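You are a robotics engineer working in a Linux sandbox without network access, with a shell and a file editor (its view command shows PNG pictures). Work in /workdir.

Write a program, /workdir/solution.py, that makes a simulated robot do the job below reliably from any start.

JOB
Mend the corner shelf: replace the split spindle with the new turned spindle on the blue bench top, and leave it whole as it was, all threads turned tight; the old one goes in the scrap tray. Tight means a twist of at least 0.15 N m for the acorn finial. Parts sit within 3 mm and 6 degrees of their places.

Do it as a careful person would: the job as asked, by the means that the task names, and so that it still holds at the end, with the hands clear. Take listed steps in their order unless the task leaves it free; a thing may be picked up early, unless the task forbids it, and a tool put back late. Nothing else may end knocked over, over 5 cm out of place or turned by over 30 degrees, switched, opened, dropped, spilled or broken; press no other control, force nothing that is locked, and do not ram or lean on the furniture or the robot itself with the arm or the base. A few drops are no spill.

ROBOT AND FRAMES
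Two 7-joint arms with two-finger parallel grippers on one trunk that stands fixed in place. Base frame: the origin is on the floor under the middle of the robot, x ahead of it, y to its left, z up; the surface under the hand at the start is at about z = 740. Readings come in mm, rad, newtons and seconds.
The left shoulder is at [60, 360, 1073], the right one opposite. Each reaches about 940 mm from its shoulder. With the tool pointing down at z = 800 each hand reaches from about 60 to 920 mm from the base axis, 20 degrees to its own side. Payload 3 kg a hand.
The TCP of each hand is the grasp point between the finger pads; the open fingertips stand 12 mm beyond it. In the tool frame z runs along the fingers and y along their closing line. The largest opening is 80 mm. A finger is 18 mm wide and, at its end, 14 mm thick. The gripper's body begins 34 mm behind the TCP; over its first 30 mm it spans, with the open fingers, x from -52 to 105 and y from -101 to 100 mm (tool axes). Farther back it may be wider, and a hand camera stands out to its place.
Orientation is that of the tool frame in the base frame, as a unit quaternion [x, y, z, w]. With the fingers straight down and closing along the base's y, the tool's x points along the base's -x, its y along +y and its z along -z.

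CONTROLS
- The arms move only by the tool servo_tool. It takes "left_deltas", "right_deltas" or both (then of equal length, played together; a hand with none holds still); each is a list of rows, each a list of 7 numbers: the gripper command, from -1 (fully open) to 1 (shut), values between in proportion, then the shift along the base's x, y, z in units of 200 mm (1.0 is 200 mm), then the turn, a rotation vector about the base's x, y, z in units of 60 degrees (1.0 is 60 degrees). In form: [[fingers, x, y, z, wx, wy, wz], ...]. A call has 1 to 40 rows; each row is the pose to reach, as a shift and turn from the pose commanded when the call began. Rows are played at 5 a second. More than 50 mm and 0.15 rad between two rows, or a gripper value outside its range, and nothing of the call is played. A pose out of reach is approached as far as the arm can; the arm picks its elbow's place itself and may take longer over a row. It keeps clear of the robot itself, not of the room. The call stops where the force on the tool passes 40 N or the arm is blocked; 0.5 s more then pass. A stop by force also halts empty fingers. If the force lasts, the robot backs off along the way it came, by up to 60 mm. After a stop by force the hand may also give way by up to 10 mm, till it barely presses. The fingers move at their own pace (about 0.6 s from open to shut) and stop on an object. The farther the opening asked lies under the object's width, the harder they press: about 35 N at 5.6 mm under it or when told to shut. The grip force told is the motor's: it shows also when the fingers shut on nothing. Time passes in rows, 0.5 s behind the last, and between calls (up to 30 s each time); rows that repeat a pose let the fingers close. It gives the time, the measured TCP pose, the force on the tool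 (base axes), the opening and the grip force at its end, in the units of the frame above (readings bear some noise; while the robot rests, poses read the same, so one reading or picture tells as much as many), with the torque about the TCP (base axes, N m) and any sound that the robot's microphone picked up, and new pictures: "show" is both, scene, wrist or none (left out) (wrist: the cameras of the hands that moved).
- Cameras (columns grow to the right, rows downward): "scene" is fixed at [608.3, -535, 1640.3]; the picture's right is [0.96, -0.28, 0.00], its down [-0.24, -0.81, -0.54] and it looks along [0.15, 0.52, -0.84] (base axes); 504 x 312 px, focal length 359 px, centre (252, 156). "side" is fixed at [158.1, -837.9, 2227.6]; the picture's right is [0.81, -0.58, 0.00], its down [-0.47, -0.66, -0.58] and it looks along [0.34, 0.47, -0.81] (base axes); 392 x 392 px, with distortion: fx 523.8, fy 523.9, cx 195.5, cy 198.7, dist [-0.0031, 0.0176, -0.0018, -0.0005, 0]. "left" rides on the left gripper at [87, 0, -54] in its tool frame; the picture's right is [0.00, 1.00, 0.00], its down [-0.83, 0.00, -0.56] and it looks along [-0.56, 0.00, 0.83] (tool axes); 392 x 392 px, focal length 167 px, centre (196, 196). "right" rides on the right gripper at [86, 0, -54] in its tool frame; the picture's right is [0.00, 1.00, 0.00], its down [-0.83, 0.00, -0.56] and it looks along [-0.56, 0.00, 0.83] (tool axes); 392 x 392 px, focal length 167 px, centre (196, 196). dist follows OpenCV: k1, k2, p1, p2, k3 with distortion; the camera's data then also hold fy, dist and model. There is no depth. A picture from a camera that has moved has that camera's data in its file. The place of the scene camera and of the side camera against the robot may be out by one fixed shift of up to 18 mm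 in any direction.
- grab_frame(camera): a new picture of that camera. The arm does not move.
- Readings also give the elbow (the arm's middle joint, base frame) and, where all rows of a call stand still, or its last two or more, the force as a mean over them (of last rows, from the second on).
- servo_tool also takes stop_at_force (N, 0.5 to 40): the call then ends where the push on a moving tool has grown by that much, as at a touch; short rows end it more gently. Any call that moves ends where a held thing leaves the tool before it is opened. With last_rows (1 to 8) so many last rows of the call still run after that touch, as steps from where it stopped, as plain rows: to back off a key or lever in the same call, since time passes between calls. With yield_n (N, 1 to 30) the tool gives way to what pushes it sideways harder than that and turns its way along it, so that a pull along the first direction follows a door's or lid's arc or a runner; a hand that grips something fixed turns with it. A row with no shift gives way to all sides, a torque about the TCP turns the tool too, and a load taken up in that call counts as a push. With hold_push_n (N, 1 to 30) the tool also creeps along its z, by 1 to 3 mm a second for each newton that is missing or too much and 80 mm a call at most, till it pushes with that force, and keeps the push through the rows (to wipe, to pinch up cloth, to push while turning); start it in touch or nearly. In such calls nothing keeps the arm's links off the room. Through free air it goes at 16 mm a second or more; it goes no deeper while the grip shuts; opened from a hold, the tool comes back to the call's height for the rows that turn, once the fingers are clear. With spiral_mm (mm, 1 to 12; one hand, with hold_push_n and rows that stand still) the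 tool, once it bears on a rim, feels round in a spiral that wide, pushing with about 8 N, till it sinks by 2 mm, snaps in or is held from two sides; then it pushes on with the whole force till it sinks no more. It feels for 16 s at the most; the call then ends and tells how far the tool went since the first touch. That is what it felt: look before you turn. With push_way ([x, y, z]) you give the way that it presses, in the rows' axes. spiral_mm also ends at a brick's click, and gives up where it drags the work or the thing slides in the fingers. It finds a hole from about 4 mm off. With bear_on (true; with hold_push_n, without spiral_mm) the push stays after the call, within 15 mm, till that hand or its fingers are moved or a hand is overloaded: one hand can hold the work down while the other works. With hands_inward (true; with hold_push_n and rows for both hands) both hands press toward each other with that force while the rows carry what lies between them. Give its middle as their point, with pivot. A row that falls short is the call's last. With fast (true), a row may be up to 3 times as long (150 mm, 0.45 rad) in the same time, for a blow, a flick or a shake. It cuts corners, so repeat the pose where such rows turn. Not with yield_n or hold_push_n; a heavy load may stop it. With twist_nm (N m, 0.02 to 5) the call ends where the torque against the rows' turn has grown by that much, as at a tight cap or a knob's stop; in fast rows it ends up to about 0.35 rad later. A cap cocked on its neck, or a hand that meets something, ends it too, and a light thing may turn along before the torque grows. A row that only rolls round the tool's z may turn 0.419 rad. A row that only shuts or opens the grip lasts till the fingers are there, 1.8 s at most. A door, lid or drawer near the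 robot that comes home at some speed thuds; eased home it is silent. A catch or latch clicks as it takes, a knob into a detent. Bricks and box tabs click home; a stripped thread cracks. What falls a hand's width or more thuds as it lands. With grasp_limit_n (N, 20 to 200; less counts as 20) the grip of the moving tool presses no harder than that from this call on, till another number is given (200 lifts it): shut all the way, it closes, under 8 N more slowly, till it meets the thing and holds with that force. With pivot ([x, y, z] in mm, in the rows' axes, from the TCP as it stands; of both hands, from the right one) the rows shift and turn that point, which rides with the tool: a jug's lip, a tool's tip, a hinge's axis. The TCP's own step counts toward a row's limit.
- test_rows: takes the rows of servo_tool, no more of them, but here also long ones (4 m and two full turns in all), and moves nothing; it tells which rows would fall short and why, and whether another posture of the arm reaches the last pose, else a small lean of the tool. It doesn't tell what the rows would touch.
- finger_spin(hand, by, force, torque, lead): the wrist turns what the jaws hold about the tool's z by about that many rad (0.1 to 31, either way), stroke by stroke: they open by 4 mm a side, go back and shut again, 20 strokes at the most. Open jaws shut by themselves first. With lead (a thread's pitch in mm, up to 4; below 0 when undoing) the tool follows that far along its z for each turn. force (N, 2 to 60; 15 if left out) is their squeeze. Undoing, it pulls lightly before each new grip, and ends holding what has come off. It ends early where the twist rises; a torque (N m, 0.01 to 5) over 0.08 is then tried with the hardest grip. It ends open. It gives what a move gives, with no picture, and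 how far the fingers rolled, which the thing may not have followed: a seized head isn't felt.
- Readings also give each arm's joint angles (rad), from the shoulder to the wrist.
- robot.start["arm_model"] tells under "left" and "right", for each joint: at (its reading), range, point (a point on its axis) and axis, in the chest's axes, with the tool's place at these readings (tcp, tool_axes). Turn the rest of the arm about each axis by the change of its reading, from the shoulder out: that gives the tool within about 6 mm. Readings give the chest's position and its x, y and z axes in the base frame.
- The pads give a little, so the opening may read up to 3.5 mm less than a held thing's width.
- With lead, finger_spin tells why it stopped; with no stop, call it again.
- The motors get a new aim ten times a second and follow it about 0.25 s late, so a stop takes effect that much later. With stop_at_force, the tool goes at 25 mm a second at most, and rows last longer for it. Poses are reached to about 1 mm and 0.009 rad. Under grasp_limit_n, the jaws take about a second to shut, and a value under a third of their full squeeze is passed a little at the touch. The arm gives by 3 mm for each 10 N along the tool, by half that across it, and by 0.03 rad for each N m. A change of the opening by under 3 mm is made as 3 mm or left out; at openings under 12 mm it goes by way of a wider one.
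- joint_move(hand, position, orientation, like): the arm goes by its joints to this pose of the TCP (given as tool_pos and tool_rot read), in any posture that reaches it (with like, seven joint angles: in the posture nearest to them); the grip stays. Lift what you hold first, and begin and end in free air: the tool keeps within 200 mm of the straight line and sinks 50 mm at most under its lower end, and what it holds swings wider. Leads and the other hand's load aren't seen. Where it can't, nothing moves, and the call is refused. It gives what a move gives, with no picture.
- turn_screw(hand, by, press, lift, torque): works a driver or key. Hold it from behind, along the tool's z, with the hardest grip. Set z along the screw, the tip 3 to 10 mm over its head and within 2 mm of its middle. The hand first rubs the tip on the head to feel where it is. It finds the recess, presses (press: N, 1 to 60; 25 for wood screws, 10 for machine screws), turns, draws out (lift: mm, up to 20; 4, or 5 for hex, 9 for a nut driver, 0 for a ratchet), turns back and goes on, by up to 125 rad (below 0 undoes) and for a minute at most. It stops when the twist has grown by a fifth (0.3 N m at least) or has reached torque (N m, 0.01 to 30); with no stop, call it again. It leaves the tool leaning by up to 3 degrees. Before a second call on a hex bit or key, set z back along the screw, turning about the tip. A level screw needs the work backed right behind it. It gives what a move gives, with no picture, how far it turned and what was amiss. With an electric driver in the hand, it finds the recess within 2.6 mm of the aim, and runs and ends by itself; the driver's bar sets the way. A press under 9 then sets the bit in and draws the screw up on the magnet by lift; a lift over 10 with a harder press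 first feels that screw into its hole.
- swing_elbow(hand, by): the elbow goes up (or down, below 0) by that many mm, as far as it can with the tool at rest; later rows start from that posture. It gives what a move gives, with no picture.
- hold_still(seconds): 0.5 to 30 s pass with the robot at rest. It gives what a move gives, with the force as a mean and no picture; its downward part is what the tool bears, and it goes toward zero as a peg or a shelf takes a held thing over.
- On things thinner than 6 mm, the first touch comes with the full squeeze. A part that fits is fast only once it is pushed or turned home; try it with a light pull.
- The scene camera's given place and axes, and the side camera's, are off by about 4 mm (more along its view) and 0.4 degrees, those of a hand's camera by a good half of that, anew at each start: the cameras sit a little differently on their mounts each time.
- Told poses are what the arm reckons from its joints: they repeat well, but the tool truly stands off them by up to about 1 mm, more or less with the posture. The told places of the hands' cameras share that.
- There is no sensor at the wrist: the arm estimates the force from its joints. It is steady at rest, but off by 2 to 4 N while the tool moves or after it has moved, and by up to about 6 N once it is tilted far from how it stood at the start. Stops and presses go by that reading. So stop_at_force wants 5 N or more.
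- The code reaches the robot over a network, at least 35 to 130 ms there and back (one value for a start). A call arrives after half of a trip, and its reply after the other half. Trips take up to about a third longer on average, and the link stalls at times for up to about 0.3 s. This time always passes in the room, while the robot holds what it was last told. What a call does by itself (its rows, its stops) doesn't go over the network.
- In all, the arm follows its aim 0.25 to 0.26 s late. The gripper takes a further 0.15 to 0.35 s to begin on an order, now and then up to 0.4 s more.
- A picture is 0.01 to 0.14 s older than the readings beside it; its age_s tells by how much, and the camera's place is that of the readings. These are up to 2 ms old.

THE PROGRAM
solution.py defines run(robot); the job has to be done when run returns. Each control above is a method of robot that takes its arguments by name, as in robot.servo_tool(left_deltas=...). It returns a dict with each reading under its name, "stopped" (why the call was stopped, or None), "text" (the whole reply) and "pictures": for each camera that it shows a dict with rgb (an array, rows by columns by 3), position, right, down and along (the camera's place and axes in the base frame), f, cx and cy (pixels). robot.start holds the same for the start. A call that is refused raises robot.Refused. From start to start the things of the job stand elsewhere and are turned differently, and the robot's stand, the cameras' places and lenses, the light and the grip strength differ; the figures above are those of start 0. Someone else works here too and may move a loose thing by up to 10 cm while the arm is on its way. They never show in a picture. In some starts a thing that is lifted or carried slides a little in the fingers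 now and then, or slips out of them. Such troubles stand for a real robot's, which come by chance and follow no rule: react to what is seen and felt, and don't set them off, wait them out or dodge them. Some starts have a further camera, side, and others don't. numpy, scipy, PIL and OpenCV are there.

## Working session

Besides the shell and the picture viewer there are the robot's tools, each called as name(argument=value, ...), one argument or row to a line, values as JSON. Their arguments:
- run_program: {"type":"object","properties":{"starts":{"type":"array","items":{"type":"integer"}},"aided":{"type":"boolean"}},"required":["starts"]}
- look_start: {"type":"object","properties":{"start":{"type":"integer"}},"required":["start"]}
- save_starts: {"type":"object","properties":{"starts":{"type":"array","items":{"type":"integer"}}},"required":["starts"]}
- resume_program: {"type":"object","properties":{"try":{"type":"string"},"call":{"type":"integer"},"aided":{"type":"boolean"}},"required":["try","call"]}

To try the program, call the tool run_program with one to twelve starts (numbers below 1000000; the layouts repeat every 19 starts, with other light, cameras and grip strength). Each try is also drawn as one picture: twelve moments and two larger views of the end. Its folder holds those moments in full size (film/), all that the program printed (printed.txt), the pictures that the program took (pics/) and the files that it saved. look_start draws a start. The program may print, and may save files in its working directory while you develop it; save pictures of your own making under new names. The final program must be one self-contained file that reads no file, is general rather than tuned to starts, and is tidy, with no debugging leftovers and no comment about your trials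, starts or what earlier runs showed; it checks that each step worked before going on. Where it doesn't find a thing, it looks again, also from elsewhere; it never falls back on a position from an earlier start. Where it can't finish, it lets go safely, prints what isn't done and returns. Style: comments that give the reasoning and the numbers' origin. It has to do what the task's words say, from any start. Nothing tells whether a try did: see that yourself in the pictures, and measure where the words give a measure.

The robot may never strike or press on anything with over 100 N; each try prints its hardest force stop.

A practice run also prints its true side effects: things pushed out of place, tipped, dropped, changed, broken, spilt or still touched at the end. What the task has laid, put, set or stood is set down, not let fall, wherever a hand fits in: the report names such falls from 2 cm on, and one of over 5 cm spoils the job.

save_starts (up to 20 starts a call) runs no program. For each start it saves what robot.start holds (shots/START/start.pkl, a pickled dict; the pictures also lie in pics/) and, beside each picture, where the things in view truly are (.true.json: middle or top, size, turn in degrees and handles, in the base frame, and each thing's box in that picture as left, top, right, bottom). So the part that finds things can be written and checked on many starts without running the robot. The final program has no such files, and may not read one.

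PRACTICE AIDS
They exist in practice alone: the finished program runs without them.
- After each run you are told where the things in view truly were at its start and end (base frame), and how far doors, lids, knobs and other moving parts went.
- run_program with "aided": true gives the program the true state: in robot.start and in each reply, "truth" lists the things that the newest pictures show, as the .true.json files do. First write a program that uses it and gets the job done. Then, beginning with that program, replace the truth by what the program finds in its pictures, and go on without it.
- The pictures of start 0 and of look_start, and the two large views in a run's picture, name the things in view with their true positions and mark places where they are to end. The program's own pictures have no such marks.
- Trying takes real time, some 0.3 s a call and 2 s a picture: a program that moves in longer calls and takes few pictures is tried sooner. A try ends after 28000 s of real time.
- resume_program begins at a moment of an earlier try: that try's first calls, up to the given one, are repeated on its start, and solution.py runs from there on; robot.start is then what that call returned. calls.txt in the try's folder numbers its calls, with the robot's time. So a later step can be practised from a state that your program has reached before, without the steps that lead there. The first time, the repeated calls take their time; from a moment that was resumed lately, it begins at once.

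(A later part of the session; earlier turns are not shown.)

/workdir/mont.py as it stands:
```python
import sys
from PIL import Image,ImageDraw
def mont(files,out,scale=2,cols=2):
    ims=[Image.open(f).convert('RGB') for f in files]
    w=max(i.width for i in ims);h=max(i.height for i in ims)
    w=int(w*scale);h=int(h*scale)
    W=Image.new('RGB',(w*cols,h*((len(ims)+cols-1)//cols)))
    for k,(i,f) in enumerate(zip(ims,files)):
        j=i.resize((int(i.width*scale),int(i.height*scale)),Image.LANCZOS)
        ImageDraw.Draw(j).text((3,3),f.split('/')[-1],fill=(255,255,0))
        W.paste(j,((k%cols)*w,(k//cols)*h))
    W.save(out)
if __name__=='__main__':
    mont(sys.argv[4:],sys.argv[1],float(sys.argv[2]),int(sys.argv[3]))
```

run_program(
  starts=[600,601,602,603,604,605,606,607,608,609,610,611],
)

```text
start 600: the program ran to its end; ended at 1029 s after 462 calls; force stops 0; side effects: none; picture: runs/063_start600/film.png
truly, at the start (base frame, mm): galleried corner shelf middle [571.0, -192.0, 793.0], turned 125.0 degrees; turned spindle middle [683.0, -177.0, 790.0], turned 125.0 degrees; turned spindle middle [615.0, -410.0, 789.0], turned -90.0 degrees; turned spindle middle [627.0, -96.0, 790.0], turned 125.0 degrees; turned spindle middle [671.0, -245.0, 790.0], turned 125.0 degrees; turned spindle middle [631.0, -273.0, 790.0], turned 125.0 degrees; turned spindle middle [591.0, -302.0, 790.0], turned 125.0 degrees; lower gallery rail middle [654.0, -135.0, 829.0], turned 125.0 degrees; upper gallery rail middle [629.0, -275.0, 829.0], turned -145.0 degrees; acorn finial middle [712.0, -217.0, 857.0], turned 125.0 degrees; acorn finial middle [599.0, -56.0, 857.0], turned 125.0 degrees; acorn finial middle [550.0, -330.0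, 857.0], turned 125.0 degrees; split spindle middle [655.0, -136.0, 790.0], turned 125.0 degrees; scrap tray top [615.0, 180.0, 744.0], turned -90.0 degrees; scrap tray middle [615.0, 180.0, 757.0], turned -90.0 degrees
truly, at the end (base frame, mm): galleried corner shelf middle [572.0, -189.0, 793.0], turned 122.0 degrees; turned spindle middle [685.0, -180.0, 790.0], turned 122.0 degrees; turned spindle middle [659.0, -138.0, 790.0], turned -61.0 degrees; turned spindle middle [633.0, -96.0, 790.0], turned 123.0 degrees; turned spindle middle [669.0, -248.0, 790.0], turned 121.0 degrees; turned spindle middle [627.0, -274.0, 790.0], turned 121.0 degrees; turned spindle middle [585.0, -300.0, 790.0], turned 121.0 degrees; lower gallery rail middle [658.0, -136.0, 829.0], turned 122.0 degrees; upper gallery rail middle [625.0, -275.0, 829.0], turned -148.0 degrees; acorn finial middle [711.0, -222.0, 857.0], turned 95.0 degrees; acorn finial middle [607.0, -54.0, 857.0], turned 103.0 degrees; acorn finial middle [543.0, -325.0, 857.0], turned 149.0 degrees; split spindle middle [610.0, 186.0, 752.0], turned -110.0 degrees; scrap tray top [616.0, 181.0, 744.0], turned -90.0 degrees
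The shelf is mended.

start 601: the program ran to its end; ended at 1005 s after 426 calls; force stops 0; side effects: none; picture: runs/063_start601/film.png
truly, at the start (base frame, mm): galleried corner shelf middle [494.0, -142.0, 793.0], turned 127.0 degrees; turned spindle middle [605.0, -122.0, 790.0], turned 127.0 degrees; turned spindle middle [615.0, -360.0, 789.0], turned -90.0 degrees; turned spindle middle [546.0, -43.0, 790.0], turned 127.0 degrees; turned spindle middle [596.0, -191.0, 790.0], turned 127.0 degrees; turned spindle middle [557.0, -221.0, 790.0], turned 127.0 degrees; turned spindle middle [518.0, -250.0, 790.0], turned 127.0 degrees; lower gallery rail middle [574.0, -81.0, 829.0], turned 127.0 degrees; upper gallery rail middle [555.0, -222.0, 829.0], turned -143.0 degrees; acorn finial middle [635.0, -161.0, 857.0], turned 127.0 degrees; acorn finial middle [516.0, -4.0, 857.0], turned 127.0 degrees; acorn finial middle [478.0, -280.0, 857.0], turned 127.0 degrees; split spindle middle [576.0, -83.0, 790.0], turned 127.0 degrees; scrap tray top [615.0, 230.0, 744.0], turned -90.0 degrees; scrap tray middle [615.0, 230.0, 757.0], turned -90.0 degrees
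truly, at the end (base frame, mm): galleried corner shelf middle [496.0, -139.0, 793.0], turned 126.0 degrees; turned spindle middle [608.0, -122.0, 790.0], turned 127.0 degrees; turned spindle middle [579.0, -82.0, 790.0], turned -64.0 degrees; turned spindle middle [550.0, -42.0, 790.0], turned 127.0 degrees; turned spindle middle [597.0, -190.0, 790.0], turned 125.0 degrees; turned spindle middle [557.0, -219.0, 790.0], turned 124.0 degrees; turned spindle middle [518.0, -249.0, 790.0], turned 125.0 degrees; lower gallery rail middle [578.0, -80.0, 829.0], turned 126.0 degrees; upper gallery rail middle [556.0, -221.0, 829.0], turned -144.0 degrees; acorn finial middle [637.0, -162.0, 857.0], turned 102.0 degrees; acorn finial middle [521.0, -2.0, 857.0], turned 149.0 degrees; acorn finial middle [478.0, -278.0, 857.0], turned -165.0 degrees; split spindle middle [610.0, 234.0, 752.0], turned 90.0 degrees; scrap tray top [615.0, 231.0, 744.0], turned -90.0 degrees
The shelf is mended.

start 602: the program ran to its end; ended at 966 s after 442 calls; force stops 0; side effects: none; picture: runs/063_start602/film.png
truly, at the start (base frame, mm): galleried corner shelf middle [510.0, -259.0, 793.0], turned 158.0 degrees; turned spindle middle [596.0, -185.0, 790.0], turned 158.0 degrees; turned spindle middle [615.0, -460.0, 789.0], turned -90.0 degrees; turned spindle middle [505.0, -147.0, 790.0], turned 158.0 degrees; turned spindle middle [623.0, -249.0, 790.0], turned 158.0 degrees; turned spindle middle [604.0, -295.0, 790.0], turned 158.0 degrees; turned spindle middle [586.0, -340.0, 790.0], turned 158.0 degrees; lower gallery rail middle [549.0, -165.0, 829.0], turned 158.0 degrees; upper gallery rail middle [604.0, -297.0, 829.0], turned -112.0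 degrees; acorn finial middle [642.0, -204.0, 857.0], turned 158.0 degrees; acorn finial middle [460.0, -129.0, 857.0], turned 158.0 degrees; acorn finial middle [567.0, -386.0, 857.0], turned 158.0 degrees; split spindle middle [551.0, -166.0, 790.0], turned 158.0 degrees; scrap tray top [615.0, 130.0, 744.0], turned -90.0 degrees; scrap tray middle [615.0, 130.0, 757.0], turned -90.0 degrees
truly, at the end (base frame, mm): galleried corner shelf middle [506.0, -256.0, 793.0], turned 157.0 degrees; turned spindle middle [593.0, -183.0, 790.0], turned 158.0 degrees; turned spindle middle [548.0, -164.0, 790.0], turned -61.0 degrees; turned spindle middle [502.0, -145.0, 790.0], turned 157.0 degrees; turned spindle middle [619.0, -248.0, 790.0], turned 156.0 degrees; turned spindle middle [600.0, -293.0, 790.0], turned 156.0 degrees; turned spindle middle [581.0, -339.0, 790.0], turned 156.0 degrees; lower gallery rail middle [546.0, -163.0, 829.0], turned 157.0 degrees; upper gallery rail middle [599.0, -295.0, 829.0], turned -113.0 degrees; acorn finial middle [639.0, -203.0, 857.0], turned -63.0 degrees; acorn finial middle [458.0, -125.0, 857.0], turned 108.0 degrees; acorn finial middle [561.0, -384.0, 857.0], turned -179.0 degrees; split spindle middle [611.0, 131.0, 752.0], turned 110.0 degrees; scrap tray top [615.0, 131.0, 744.0], turned -90.0 degrees
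The shelf is mended.

start 603: the program ran to its end; ended at 1070 s after 478 calls; force stops 0; side effects: none; picture: runs/063_start603/film.png
truly, at the start (base frame, mm): galleried corner shelf middle [639.0, 49.0, 793.0], turned 134.0 degrees; turned spindle middle [748.0, 82.0, 790.0], turned 134.0 degrees; turned spindle middle [615.0, -260.0, 789.0], turned -90.0 degrees; turned spindle middle [679.0, 153.0, 790.0], turned 134.0 degrees; turned spindle middle [747.0, 13.0, 790.0], turned 134.0 degrees; turned spindle middle [712.0, -22.0, 790.0], turned 134.0 degrees; turned spindle middle [676.0, -56.0, 790.0], turned 134.0 degrees; lower gallery rail middle [712.0, 119.0, 829.0], turned 134.0 degrees; upper gallery rail middle [710.0, -23.0, 829.0], turned -136.0 degrees; acorn finial middle [782.0, 47.0, 857.0], turned 134.0 degrees; acorn finial middle [645.0, 188.0, 857.0], turned 134.0 degrees; acorn finial middle [641.0, -90.0, 857.0], turned 134.0 degrees; split spindle middle [714.0, 118.0, 790.0], turned 134.0 degrees; scrap tray top [615.0, 330.0, 744.0], turned -90.0 degrees; scrap tray middle [615.0, 330.0, 757.0], turned -90.0 degrees
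truly, at the end (base frame, mm): galleried corner shelf middle [637.0, 52.0, 793.0], turned 131.0 degrees; turned spindle middle [747.0, 80.0, 790.0], turned 132.0 degrees; turned spindle middle [714.0, 117.0, 790.0], turned -100.0 degrees; turned spindle middle [682.0, 154.0, 790.0], turned 131.0 degrees; turned spindle middle [742.0, 10.0, 790.0], turned 131.0 degrees; turned spindle middle [705.0, -22.0, 790.0], turned 131.0 degrees; turned spindle middle [669.0, -55.0, 790.0], turned 128.0 degrees; lower gallery rail middle [713.0, 119.0, 829.0], turned 131.0 degrees; upper gallery rail middle [704.0, -24.0, 829.0], turned -139.0 degrees; acorn finial middle [780.0, 43.0, 857.0], turned 70.0 degrees; acorn finial middle [650.0, 191.0, 857.0], turned 90.0 degrees; acorn finial middle [632.0, -87.0, 857.0], turned -24.0 degrees; split spindle middle [609.0, 314.0, 752.0], turned 160.0 degrees; scrap tray top [615.0, 332.0, 744.0], turned -90.0 degrees
The shelf is mended.

start 604: the program ran to its end; ended at 1031 s after 470 calls; force stops 0; side effects: none; picture: runs/063_start604/film.png
truly, at the start (base frame, mm): galleried corner shelf middle [709.0, -65.0, 793.0], turned 69.0 degrees; turned spindle middle [784.0, -150.0, 790.0], turned 69.0 degrees; turned spindle middle [665.0, -310.0, 789.0], turned -90.0 degrees; turned spindle middle [820.0, -58.0, 790.0], turned 69.0 degrees; turned spindle middle [721.0, -178.0, 790.0], turned 69.0 degrees; turned spindle middle [675.0, -160.0, 790.0], turned 69.0 degrees; turned spindle middle [629.0, -142.0, 790.0], turned 69.0 degrees; lower gallery rail middle [803.0, -102.0, 829.0], turned 69.0 degrees; upper gallery rail middle [673.0, -159.0, 829.0], turned 159.0 degrees; acorn finial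 middle [766.0, -196.0, 857.0], turned 69.0 degrees; acorn finial middle [838.0, -12.0, 857.0], turned 69.0 degrees; acorn finial middle [583.0, -124.0, 857.0], turned 69.0 degrees; split spindle middle [802.0, -104.0, 790.0], turned 69.0 degrees; scrap tray top [665.0, 280.0, 744.0], turned -90.0 degrees; scrap tray middle [665.0, 280.0, 757.0], turned -90.0 degrees
truly, at the end (base frame, mm): galleried corner shelf middle [707.0, -68.0, 793.0], turned 67.0 degrees; turned spindle middle [780.0, -155.0, 790.0], turned 67.0 degrees; turned spindle middle [799.0, -109.0, 790.0], turned -111.0 degrees; turned spindle middle [818.0, -64.0, 790.0], turned 67.0 degrees; turned spindle middle [715.0, -181.0, 790.0], turned 66.0 degrees; turned spindle middle [670.0, -162.0, 790.0], turned 67.0 degrees; turned spindle middle [625.0, -143.0, 790.0], turned 66.0 degrees; lower gallery rail middle [800.0, -107.0, 829.0], turned 67.0 degrees; upper gallery rail middle [668.0, -162.0, 829.0], turned 157.0 degrees; acorn finial middle [761.0, -200.0, 857.0], turned -141.0 degrees; acorn finial middle [837.0, -18.0, 857.0], turned 40.0 degrees; acorn finial middle [579.0, -124.0, 857.0], turned -143.0 degrees; split spindle middle [658.0, 277.0, 752.0], turned 120.0 degrees; scrap tray top [665.0, 281.0, 744.0], turned -90.0 degrees
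The shelf is mended.

start 605: the program ran to its end; ended at 1065 s after 456 calls; force stops 0; side effects: none; picture: runs/063_start605/film.png
truly, at the start (base frame, mm): galleried corner shelf middle [467.0, -102.0, 793.0], turned 98.0 degrees; turned spindle middle [574.0, -138.0, 790.0], turned 98.0 degrees; turned spindle middle [615.0, -260.0, 789.0], turned -90.0 degrees; turned spindle middle [560.0, -41.0, 790.0], turned 98.0 degrees; turned spindle middle [533.0, -194.0, 790.0], turned 98.0 degrees; turned spindle middle [484.0, -201.0, 790.0], turned 98.0 degrees; turned spindle middle [435.0, -208.0, 790.0], turned 98.0 degrees; lower gallery rail middle [567.0, -88.0, 829.0], turned 98.0 degrees; upper gallery rail middle [482.0, -202.0, 829.0], turned -172.0 degrees; acorn finial middle [582.0, -187.0, 857.0], turned 98.0 degrees; acorn finial middle [553.0, 8.0, 857.0], turned 98.0 degrees; acorn finial middle [387.0, -216.0, 857.0], turned 98.0 degrees; split spindle middle [567.0, -89.0, 790.0], turned 98.0 degrees; scrap tray top [562.0, 165.0, 744.0], turned 99.0 degrees; scrap tray middle [562.0, 165.0, 757.0], turned 99.0 degrees; shelf leaflet middle [888.0, 16.0, 873.0], turned -89.0 degrees
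truly, at the end (base frame, mm): galleried corner shelf middle [469.0, -99.0, 793.0], turned 96.0 degrees; turned spindle middle [575.0, -139.0, 790.0], turned 96.0 degrees; turned spindle middle [569.0, -91.0, 790.0], turned -82.0 degrees; turned spindle middle [564.0, -42.0, 790.0], turned 96.0 degrees; turned spindle middle [531.0, -194.0, 790.0], turned 96.0 degrees; turned spindle middle [482.0, -199.0, 790.0], turned 96.0 degrees; turned spindle middle [433.0, -205.0, 790.0], turned 96.0 degrees; lower gallery rail middle [569.0, -88.0, 829.0], turned 97.0 degrees; upper gallery rail middle [481.0, -199.0, 829.0], turned -174.0 degrees; acorn finial middle [580.0, -189.0, 857.0], turned -16.0 degrees; acorn finial middle [559.0, 7.0, 857.0], turned -33.0 degrees; acorn finial middle [384.0, -210.0, 857.0], turned 19.0 degrees; split spindle middle [558.0, 167.0, 752.0], turned 80.0 degrees; scrap tray top [563.0, 166.0, 744.0], turned 99.0 degrees
The shelf is mended.

start 606: the program ran to its end; ended at 1084 s after 494 calls; force stops 0; side effects: none; picture: runs/063_start606/film.png
truly, at the start (base frame, mm): galleried corner shelf middle [443.0, -137.0, 793.0], turned 87.0 degrees; turned spindle middle [541.0, -194.0, 790.0], turned 87.0 degrees; turned spindle middle [615.0, -360.0, 789.0], turned -90.0 degrees; turned spindle middle [546.0, -96.0, 790.0], turned 87.0 degrees; turned spindle middle [490.0, -241.0, 790.0], turned 87.0 degrees; turned spindle middle [440.0, -238.0, 790.0], turned 87.0 degrees; turned spindle middle [391.0, -236.0, 790.0], turned 87.0 degrees; lower gallery rail middle [544.0, -143.0, 829.0], turned 87.0 degrees; upper gallery rail middle [438.0, -238.0, 829.0], turned 177.0 degrees; acorn finial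 middle [539.0, -244.0, 857.0], turned 87.0 degrees; acorn finial middle [549.0, -47.0, 857.0], turned 87.0 degrees; acorn finial middle [342.0, -233.0, 857.0], turned 87.0 degrees; split spindle middle [544.0, -145.0, 790.0], turned 87.0 degrees; scrap tray top [648.0, 118.0, 744.0], turned 83.0 degrees; scrap tray middle [648.0, 118.0, 757.0], turned 83.0 degrees
truly, at the end (base frame, mm): galleried corner shelf middle [445.0, -135.0, 793.0], turned 84.0 degrees; turned spindle middle [540.0, -198.0, 790.0], turned 83.0 degrees; turned spindle middle [545.0, -149.0, 790.0], turned -73.0 degrees; turned spindle middle [550.0, -100.0, 790.0], turned 85.0 degrees; turned spindle middle [485.0, -242.0, 790.0], turned 83.0 degrees; turned spindle middle [436.0, -236.0, 790.0], turned 84.0 degrees; turned spindle middle [387.0, -231.0, 790.0], turned 86.0 degrees; lower gallery rail middle [545.0, -147.0, 829.0], turned 84.0 degrees; upper gallery rail middle [434.0, -236.0, 829.0], turned 174.0 degrees; acorn finial middle [534.0, -247.0, 857.0], turned -170.0 degrees; acorn finial middle [556.0, -51.0, 857.0], turned 26.0 degrees; acorn finial middle [338.0, -225.0, 857.0], turned -116.0 degrees; split spindle middle [642.0, 112.0, 751.0], turned 72.0 degrees; scrap tray top [649.0, 118.0, 744.0], turned 83.0 degrees
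Trying to take off the upper rail: the upper rail slipped out of the fingers
The shelf is mended.

start 607: the program ran to its end; ended at 1251 s after 591 calls; force stops 0; side effects: none; picture: runs/063_start607/film.png
truly, at the start (base frame, mm): galleried corner shelf middle [572.0, -107.0, 793.0], turned 107.0 degrees; turned spindle middle [684.0, -127.0, 790.0], turned 107.0 degrees; turned spindle middle [715.0, -360.0, 789.0], turned -90.0 degrees; turned spindle middle [655.0, -33.0, 790.0], turned 107.0 degrees; turned spindle middle [652.0, -188.0, 790.0], turned 107.0 degrees; turned spindle middle [605.0, -203.0, 790.0], turned 107.0 degrees; turned spindle middle [558.0, -217.0, 790.0], turned 107.0 degrees; lower gallery rail middle [669.0, -78.0, 829.0], turned 107.0 degrees; upper gallery rail middle [603.0, -203.0, 829.0], turned -163.0 degrees; acorn finial middle [699.0, -174.0, 857.0], turned 107.0 degrees; acorn finial middle [640.0, 14.0, 857.0], turned 107.0 degrees; acorn finial middle [511.0, -232.0, 857.0], turned 107.0 degrees; split spindle middle [670.0, -80.0, 790.0], turned 107.0 degrees; scrap tray top [715.0, 230.0, 744.0], turned -90.0 degrees; scrap tray middle [715.0, 230.0, 757.0], turned -90.0 degrees
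truly, at the end (base frame, mm): galleried corner shelf middle [574.0, -105.0, 793.0], turned 107.0 degrees; turned spindle middle [685.0, -125.0, 790.0], turned 105.0 degrees; turned spindle middle [671.0, -78.0, 790.0], turned -101.0 degrees; turned spindle middle [657.0, -31.0, 790.0], turned 106.0 degrees; turned spindle middle [652.0, -187.0, 790.0], turned 106.0 degrees; turned spindle middle [605.0, -201.0, 790.0], turned 106.0 degrees; turned spindle middle [558.0, -215.0, 790.0], turned 107.0 degrees; lower gallery rail middle [670.0, -76.0, 829.0], turned 107.0 degrees; upper gallery rail middle [604.0, -202.0, 829.0], turned -163.0 degrees; acorn finial middle [700.0, -173.0, 857.0], turned -30.0 degrees; acorn finial middle [643.0, 16.0, 857.0], turned 82.0 degrees; acorn finial middle [511.0, -229.0, 857.0], turned 40.0 degrees; split spindle middle [709.0, 227.0, 752.0], turned 121.0 degrees; scrap tray top [716.0, 231.0, 744.0], turned -90.0 degrees
Trying to fit the corner finial: the corner finial slipped out of the fingers
Trying to fit the corner finial: the corner finial slipped out of the fingers
Trying to fit the corner finial: the right hand can't get to [ 758. -536.  896.]
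The shelf is mended.

start 608: the program ran to its end; ended at 726 s after 362 calls; force stops 0; side effects: none; picture: runs/063_start608/film.png
truly, at the start (base frame, mm): galleried corner shelf middle [727.0, -126.0, 793.0], turned 96.0 degrees; turned spindle middle [834.0, -166.0, 790.0], turned 96.0 degrees; turned spindle middle [715.0, -360.0, 789.0], turned -90.0 degrees; turned spindle middle [823.0, -68.0, 790.0], turned 96.0 degrees; turned spindle middle [790.0, -221.0, 790.0], turned 96.0 degrees; turned spindle middle [741.0, -226.0, 790.0], turned 96.0 degrees; turned spindle middle [692.0, -231.0, 790.0], turned 96.0 degrees; lower gallery rail middle [828.0, -115.0, 829.0], turned 96.0 degrees; upper gallery rail middle [739.0, -226.0, 829.0], turned -174.0 degrees; acorn finial middle [839.0, -215.0, 857.0], turned 96.0 degrees; acorn finial middle [818.0, -19.0, 857.0], turned 96.0 degrees; acorn finial middle [643.0, -236.0, 857.0], turned 96.0 degrees; split spindle middle [828.0, -117.0, 790.0], turned 96.0 degrees; scrap tray top [715.0, 230.0, 744.0], turned -90.0 degrees; scrap tray middle [715.0, 230.0, 757.0], turned -90.0 degrees
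truly, at the end (base frame, mm): galleried corner shelf middle [659.0, -156.0, 793.0], turned 95.0 degrees; turned spindle middle [765.0, -198.0, 790.0], turned 95.0 degrees; turned spindle middle [715.0, -360.0, 789.0], turned -144.0 degrees; turned spindle middle [756.0, -100.0, 790.0], turned 95.0 degrees; turned spindle middle [720.0, -252.0, 790.0], turned 95.0 degrees; turned spindle middle [671.0, -257.0, 790.0], turned 95.0 degrees; turned spindle middle [622.0, -262.0, 790.0], turned 95.0 degrees; lower gallery rail middle [451.0, -343.0, 749.0], turned 90.0 degrees; upper gallery rail middle [520.0, 45.0, 749.0], turned -150.0 degrees; acorn finial middle [601.0, 0.0, 759.0], turned 53.0 degrees; acorn finial middle [476.0, -151.0, 759.0], turned 10.0 degrees; acorn finial middle [549.0, -75.0, 759.0], turned -14.0 degrees; split spindle middle [710.0, 227.0, 752.0], turned 120.0 degrees; scrap tray top [715.0, 230.0, 744.0], turned -90.0 degrees
the spindle is missing from the shelf
the new spindle is missing from the shelf
Trying to fit the spindle: the right hand was stopped on its way to [755. -99. 825.]
Trying to fit the spindle: the right hand was stopped on its way to [755. -99. 825.]
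Trying to fit the spindle: the right hand was stopped on its way to [755. -99. 825.]
Trying to fit the spindle: the right hand was stopped on its way to [755. -99. 825.]
Trying to fit the spindle: the right hand was stopped on its way to [761. -96. 825.]
Trying to fit the spindle: the right hand was stopped on its way to [754. -99. 825.]
Not done: fit the spindle; fit the new spindle; fit the lower rail; fit the upper rail; fit the first finial; fit the corner finial; fit the third finial; leave the shelf where it stood

start 609: the program ran to its end; ended at 993 s after 442 calls; force stops 0; side effects: none; picture: runs/063_start609/film.png
truly, at the start (base frame, mm): galleried corner shelf middle [561.0, -96.0, 793.0], turned 111.0 degrees; turned spindle middle [674.0, -108.0, 790.0], turned 111.0 degrees; turned spindle middle [615.0, -360.0, 789.0], turned -90.0 degrees; turned spindle middle [638.0, -16.0, 790.0], turned 111.0 degrees; turned spindle middle [646.0, -171.0, 790.0], turned 111.0 degrees; turned spindle middle [600.0, -189.0, 790.0], turned 111.0 degrees; turned spindle middle [554.0, -207.0, 790.0], turned 111.0 degrees; lower gallery rail middle [656.0, -60.0, 829.0], turned 111.0 degrees; upper gallery rail middle [598.0, -190.0, 829.0], turned -159.0 degrees; acorn finial middle [692.0, -154.0, 857.0], turned 111.0 degrees; acorn finial middle [620.0, 30.0, 857.0], turned 111.0 degrees; acorn finial middle [508.0, -225.0, 857.0], turned 111.0 degrees; split spindle middle [656.0, -62.0, 790.0], turned 111.0 degrees; scrap tray top [615.0, 230.0, 744.0], turned -90.0 degrees; scrap tray middle [615.0, 230.0, 757.0], turned -90.0 degrees; shelf leaflet middle [925.0, -209.0, 873.0], turned -102.0 degrees
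truly, at the end (base frame, mm): galleried corner shelf middle [561.0, -93.0, 793.0], turned 111.0 degrees; turned spindle middle [673.0, -106.0, 790.0], turned 111.0 degrees; turned spindle middle [656.0, -60.0, 790.0], turned -70.0 degrees; turned spindle middle [638.0, -14.0, 790.0], turned 111.0 degrees; turned spindle middle [645.0, -169.0, 790.0], turned 110.0 degrees; turned spindle middle [599.0, -187.0, 790.0], turned 110.0 degrees; turned spindle middle [553.0, -205.0, 790.0], turned 111.0 degrees; lower gallery rail middle [655.0, -58.0, 829.0], turned 111.0 degrees; upper gallery rail middle [598.0, -188.0, 829.0], turned -159.0 degrees; acorn finial middle [691.0, -152.0, 857.0], turned 174.0 degrees; acorn finial middle [621.0, 32.0, 857.0], turned 97.0 degrees; acorn finial middle [507.0, -222.0, 857.0], turned 17.0 degrees; split spindle middle [611.0, 235.0, 752.0], turned 81.0 degrees; scrap tray top [615.0, 230.0, 744.0], turned -90.0 degrees
The shelf is mended.

start 610: the program ran to its end; ended at 1221 s after 573 calls; force stops 0; side effects: none; picture: runs/063_start610/film.png
truly, at the start (base frame, mm): galleried corner shelf middle [675.0, -81.0, 793.0], turned -176.0 degrees; turned spindle middle [720.0, 23.0, 790.0], turned -176.0 degrees; turned spindle middle [615.0, -260.0, 789.0], turned -90.0 degrees; turned spindle middle [622.0, 17.0, 790.0], turned -176.0 degrees; turned spindle middle [773.0, -23.0, 790.0], turned -176.0 degrees; turned spindle middle [776.0, -72.0, 790.0], turned -176.0 degrees; turned spindle middle [779.0, -121.0, 790.0], turned -176.0 degrees; lower gallery rail middle [669.0, 20.0, 829.0], turned -176.0 degrees; upper gallery rail middle [776.0, -74.0, 829.0], turned -86.0 degrees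; acorn finial middle [769.0, 26.0, 857.0], turned -176.0 degrees; acorn finial middle [573.0, 13.0, 857.0], turned -176.0 degrees; acorn finial middle [782.0, -170.0, 857.0], turned -176.0 degrees; split spindle middle [671.0, 20.0, 790.0], turned -176.0 degrees; scrap tray top [620.0, 154.0, 744.0], turned -20.0 degrees; scrap tray middle [620.0, 154.0, 757.0], turned -20.0 degrees
truly, at the end (base frame, mm): galleried corner shelf middle [667.0, -76.0, 793.0], turned -179.0 degrees; turned spindle middle [716.0, 26.0, 790.0], turned -179.0 degrees; turned spindle middle [667.0, 24.0, 790.0], turned -73.0 degrees; turned spindle middle [618.0, 23.0, 790.0], turned -178.0 degrees; turned spindle middle [766.0, -22.0, 790.0], turned -179.0 degrees; turned spindle middle [767.0, -71.0, 790.0], turned -179.0 degrees; turned spindle middle [769.0, -120.0, 790.0], turned -177.0 degrees; lower gallery rail middle [665.0, 25.0, 829.0], turned -178.0 degrees; upper gallery rail middle [768.0, -73.0, 829.0], turned -89.0 degrees; acorn finial middle [765.0, 27.0, 857.0], turned 170.0 degrees; acorn finial middle [568.0, 23.0, 857.0], turned 145.0 degrees; acorn finial middle [770.0, -170.0, 857.0], turned -156.0 degrees; split spindle middle [606.0, 166.0, 752.0], turned 60.0 degrees; scrap tray top [621.0, 154.0, 744.0], turned -20.0 degrees
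Trying to take off the corner finial: the corner finial slipped out of the fingers
The shelf is mended.

start 611: the program ran to its end; ended at 1122 s after 520 calls; force stops 0; side effects: none; picture: runs/063_start611/film.png
truly, at the start (base frame, mm): galleried corner shelf middle [466.0, 11.0, 793.0], turned 163.0 degrees; turned spindle middle [546.0, 92.0, 790.0], turned 163.0 degrees; turned spindle middle [615.0, -260.0, 789.0], turned -90.0 degrees; turned spindle middle [452.0, 121.0, 790.0], turned 163.0 degrees; turned spindle middle [578.0, 31.0, 790.0], turned 163.0 degrees; turned spindle middle [564.0, -16.0, 790.0], turned 163.0 degrees; turned spindle middle [549.0, -64.0, 790.0], turned 163.0 degrees; lower gallery rail middle [497.0, 107.0, 829.0], turned 163.0 degrees; upper gallery rail middle [563.0, -18.0, 829.0], turned -107.0 degrees; acorn finial middle [593.0, 78.0, 857.0], turned 163.0 degrees; acorn finial middle [405.0, 136.0, 857.0], turned 163.0 degrees; acorn finial middle [535.0, -111.0, 857.0], turned 163.0 degrees; split spindle middle [499.0, 107.0, 790.0], turned 163.0 degrees; scrap tray top [615.0, 330.0, 744.0], turned -90.0 degrees; scrap tray middle [615.0, 330.0, 757.0], turned -90.0 degrees
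truly, at the end (base frame, mm): galleried corner shelf middle [462.0, 17.0, 793.0], turned 158.0 degrees; turned spindle middle [548.0, 92.0, 790.0], turned 158.0 degrees; turned spindle middle [503.0, 110.0, 790.0], turned -79.0 degrees; turned spindle middle [457.0, 129.0, 790.0], turned 158.0 degrees; turned spindle middle [575.0, 27.0, 790.0], turned 157.0 degrees; turned spindle middle [557.0, -18.0, 790.0], turned 158.0 degrees; turned spindle middle [538.0, -64.0, 790.0], turned 157.0 degrees; lower gallery rail middle [501.0, 111.0, 829.0], turned 158.0 degrees; upper gallery rail middle [556.0, -20.0, 829.0], turned -112.0 degrees; acorn finial middle [594.0, 73.0, 857.0], turned 99.0 degrees; acorn finial middle [412.0, 147.0, 857.0], turned 77.0 degrees; acorn finial middle [520.0, -109.0, 857.0], turned -134.0 degrees; split spindle middle [613.0, 318.0, 752.0], turned 160.0 degrees; scrap tray top [616.0, 331.0, 744.0], turned -90.0 degrees
Trying to take off the lower rail: the lower rail slipped out of the fingers
Trying to fit the new spindle: the new spindle slipped out of the fingers
The shelf is mended.
```

```bash
cd /workdir; R=runs/063_start608; ls $R; ls $R/pics | grep right.png | tr '\n' ' '; echo; tail -135 $R/calls.txt | awk '{printf "%s:%s:%s ", $1,$2,substr($4,1,4)}'; cat rp.py
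```

```text
calls.txt
film
film.png
pics
printed.txt
solution.py
000_right.png 004_right.png 007_right.png 009_right.png 012_right.png 014_right.png 017_right.png 019_right.png 022_right.png 024_right.png 027_right.png 029_right.png 044_right.png 046_right.png 049_right.png 051_right.png 055_right.png 083_right.png 090_right.png 099_right.png 121_right.png 128_right.png 136_right.png 158_right.png 164_right.png 171_right.png 179_right.png 185_right.png 191_right.png 200_right.png 205_right.png 212_right.png 214_right.png 221_right.png 229_right.png 231_right.png 236_right.png 238_right.png 241_right.png 249_right.png 255_right.png 257_right.png 267_right.png 269_right.png 271_right.png 273_right.png 275_right.png 277_right.png 286_right.png 291_right.png 293_right.png 308_right.png 310_right.png 312_right.png 314_right.png 316_right.png 325_right.png 330_right.png 338_right.png 340_right.png 342_right.png 344_right.png 346_right.png 349_right.png 351_right.png 353_right.png 355_right.png 358_right.png 360_right.png 368_right.png 372_right.png 375_right.png 378_right.png 381_right.png 385_right.png 389_right.png 395_right.png 397_right.png 
228:501.2:serv 229:501.3:grab 230:504.4:serv 231:504.5:grab 232:507.6:serv 233:507.7:grab 234:511.1:serv 235:511.2:grab 236:512.6:serv 237:512.7:grab 238:513.9:serv 239:516.5:serv 240:517.4:serv 241:518.4:serv 242:519.3:serv 243:520.9:serv 244:522.3:serv 245:522.3:grab 246:523.7:serv 247:525.3:serv 248:527.9:serv 249:529.2:serv 250:529.2:grab 251:532.8:serv 252:532.8:grab 253:535.9:serv 254:536.9:serv 255:537.8:serv 256:542.2:serv 257:543.2:serv 258:544.3:serv 259:546.0:serv 260:548.3:serv 261:549.5:serv 262:550.6:serv 263:551.6:serv 264:552.9:serv 265:554.6:serv 266:554.6:grab 267:557.8:serv 268:557.8:grab 269:561.0:serv 270:561.0:grab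 271:564.2:serv 272:564.2:grab 273:568.6:serv 274:568.7:grab 275:570.0:serv 276:572.5:serv 277:573.4:serv 278:574.4:serv 279:575.3:serv 280:577.0:serv 281:578.3:serv 282:578.3:grab 283:581.6:serv 284:582.8:serv 285:584.9:serv 286:587.4:serv 287:587.5:grab 288:592.9:serv 289:596.1:serv 290:598.0:serv 291:599.7:serv 292:600.9:serv 293:604.8:serv 294:604.8:grab 295:608.0:serv 296:608.0:grab 297:611.1:serv 298:611.2:grab 299:614.4:serv 300:614.4:grab 301:624.3:serv 302:624.3:grab 303:625.2:serv 304:626.3:serv 305:626.4:grab 306:629.5:serv 307:629.6:grab 308:632.7:serv 309:632.8:grab 310:635.9:serv 311:636.0:grab 312:646.5:serv 313:646.6:grab 314:647.8:serv 315:647.9:grab 316:649.9:serv 317:652.5:serv 318:653.4:serv 319:654.3:serv 320:655.3:serv 321:656.4:serv 322:657.8:serv 323:657.8:grab 324:659.2:serv 325:660.9:serv 326:662.2:serv 327:662.3:grab 328:665.7:serv 329:666.9:serv 330:667.0:grab 331:670.4:serv 332:671.6:serv 333:671.7:grab 334:675.1:serv 335:676.3:serv 336:676.4:grab 337:679.7:serv 338:681.0:serv 339:681.0:grab 340:684.5:serv 341:685.7:serv 342:686.6:serv 343:686.7:grab 344:690.1:serv 345:691.4:serv 346:692.7:serv 347:694.0:serv 348:695.7:serv 349:695.8:grab 350:701.6:serv 351:701.7:grab 352:702.9:serv 353:703.8:serv 354:704.7:serv 355:706.9:serv 356:715.4:serv 357:716.9:serv 358:717.9:serv 359:719.2:serv 360:723.0:serv 361:723.9:join 362:725.7:join "pictures of a clean run, rebuilt from its png and json files"
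import json, glob, numpy as np
from PIL import Image
from mend import *
np.set_printoptions(precision=2, suppress=True, linewidth=200)
def load(fn, opening=80, mount=None):
    j = json.load(open(fn[:-4] + '.json')); j['rgb'] = np.array(Image.open(fn).convert('RGB'))
    A = np.array([j['right'], j['down'], j['along']]); a = np.radians(34)
    C = np.array([[0, 1, 0], [-np.cos(a), 0, -np.sin(a)], [-np.sin(a), 0, np.cos(a)]])
    T = np.eye(4); T[:3, :3] = A.T @ C; T[:3, 3] = np.array(j['position']) - T[:3, :3] @ [86.5, 0, -54]
    return Picture(j, T, opening, np.zeros(6) if mount is None else mount)
```

View /workdir/runs/063_start608/film.png

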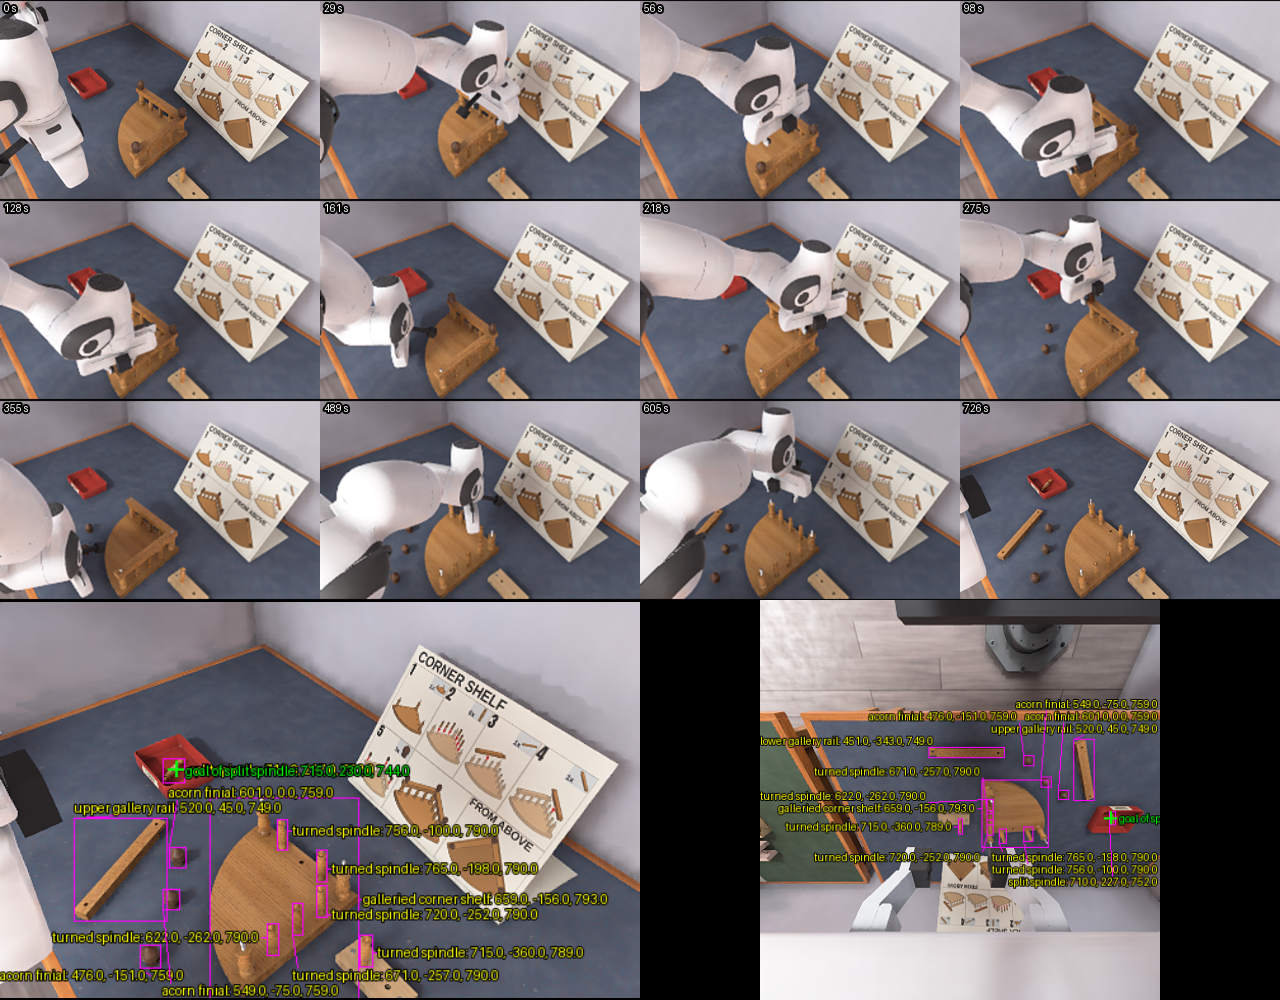

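```bash
cd /workdir; P=runs/063_start608/pics; python mont.py pics/m1.png 1 4 $(for n in 255 257 267 269 271 273 275 277 286 291 293 308 310 312 314 316; do echo $P/${n}_right.png; done)
```

```text
(no output)
```

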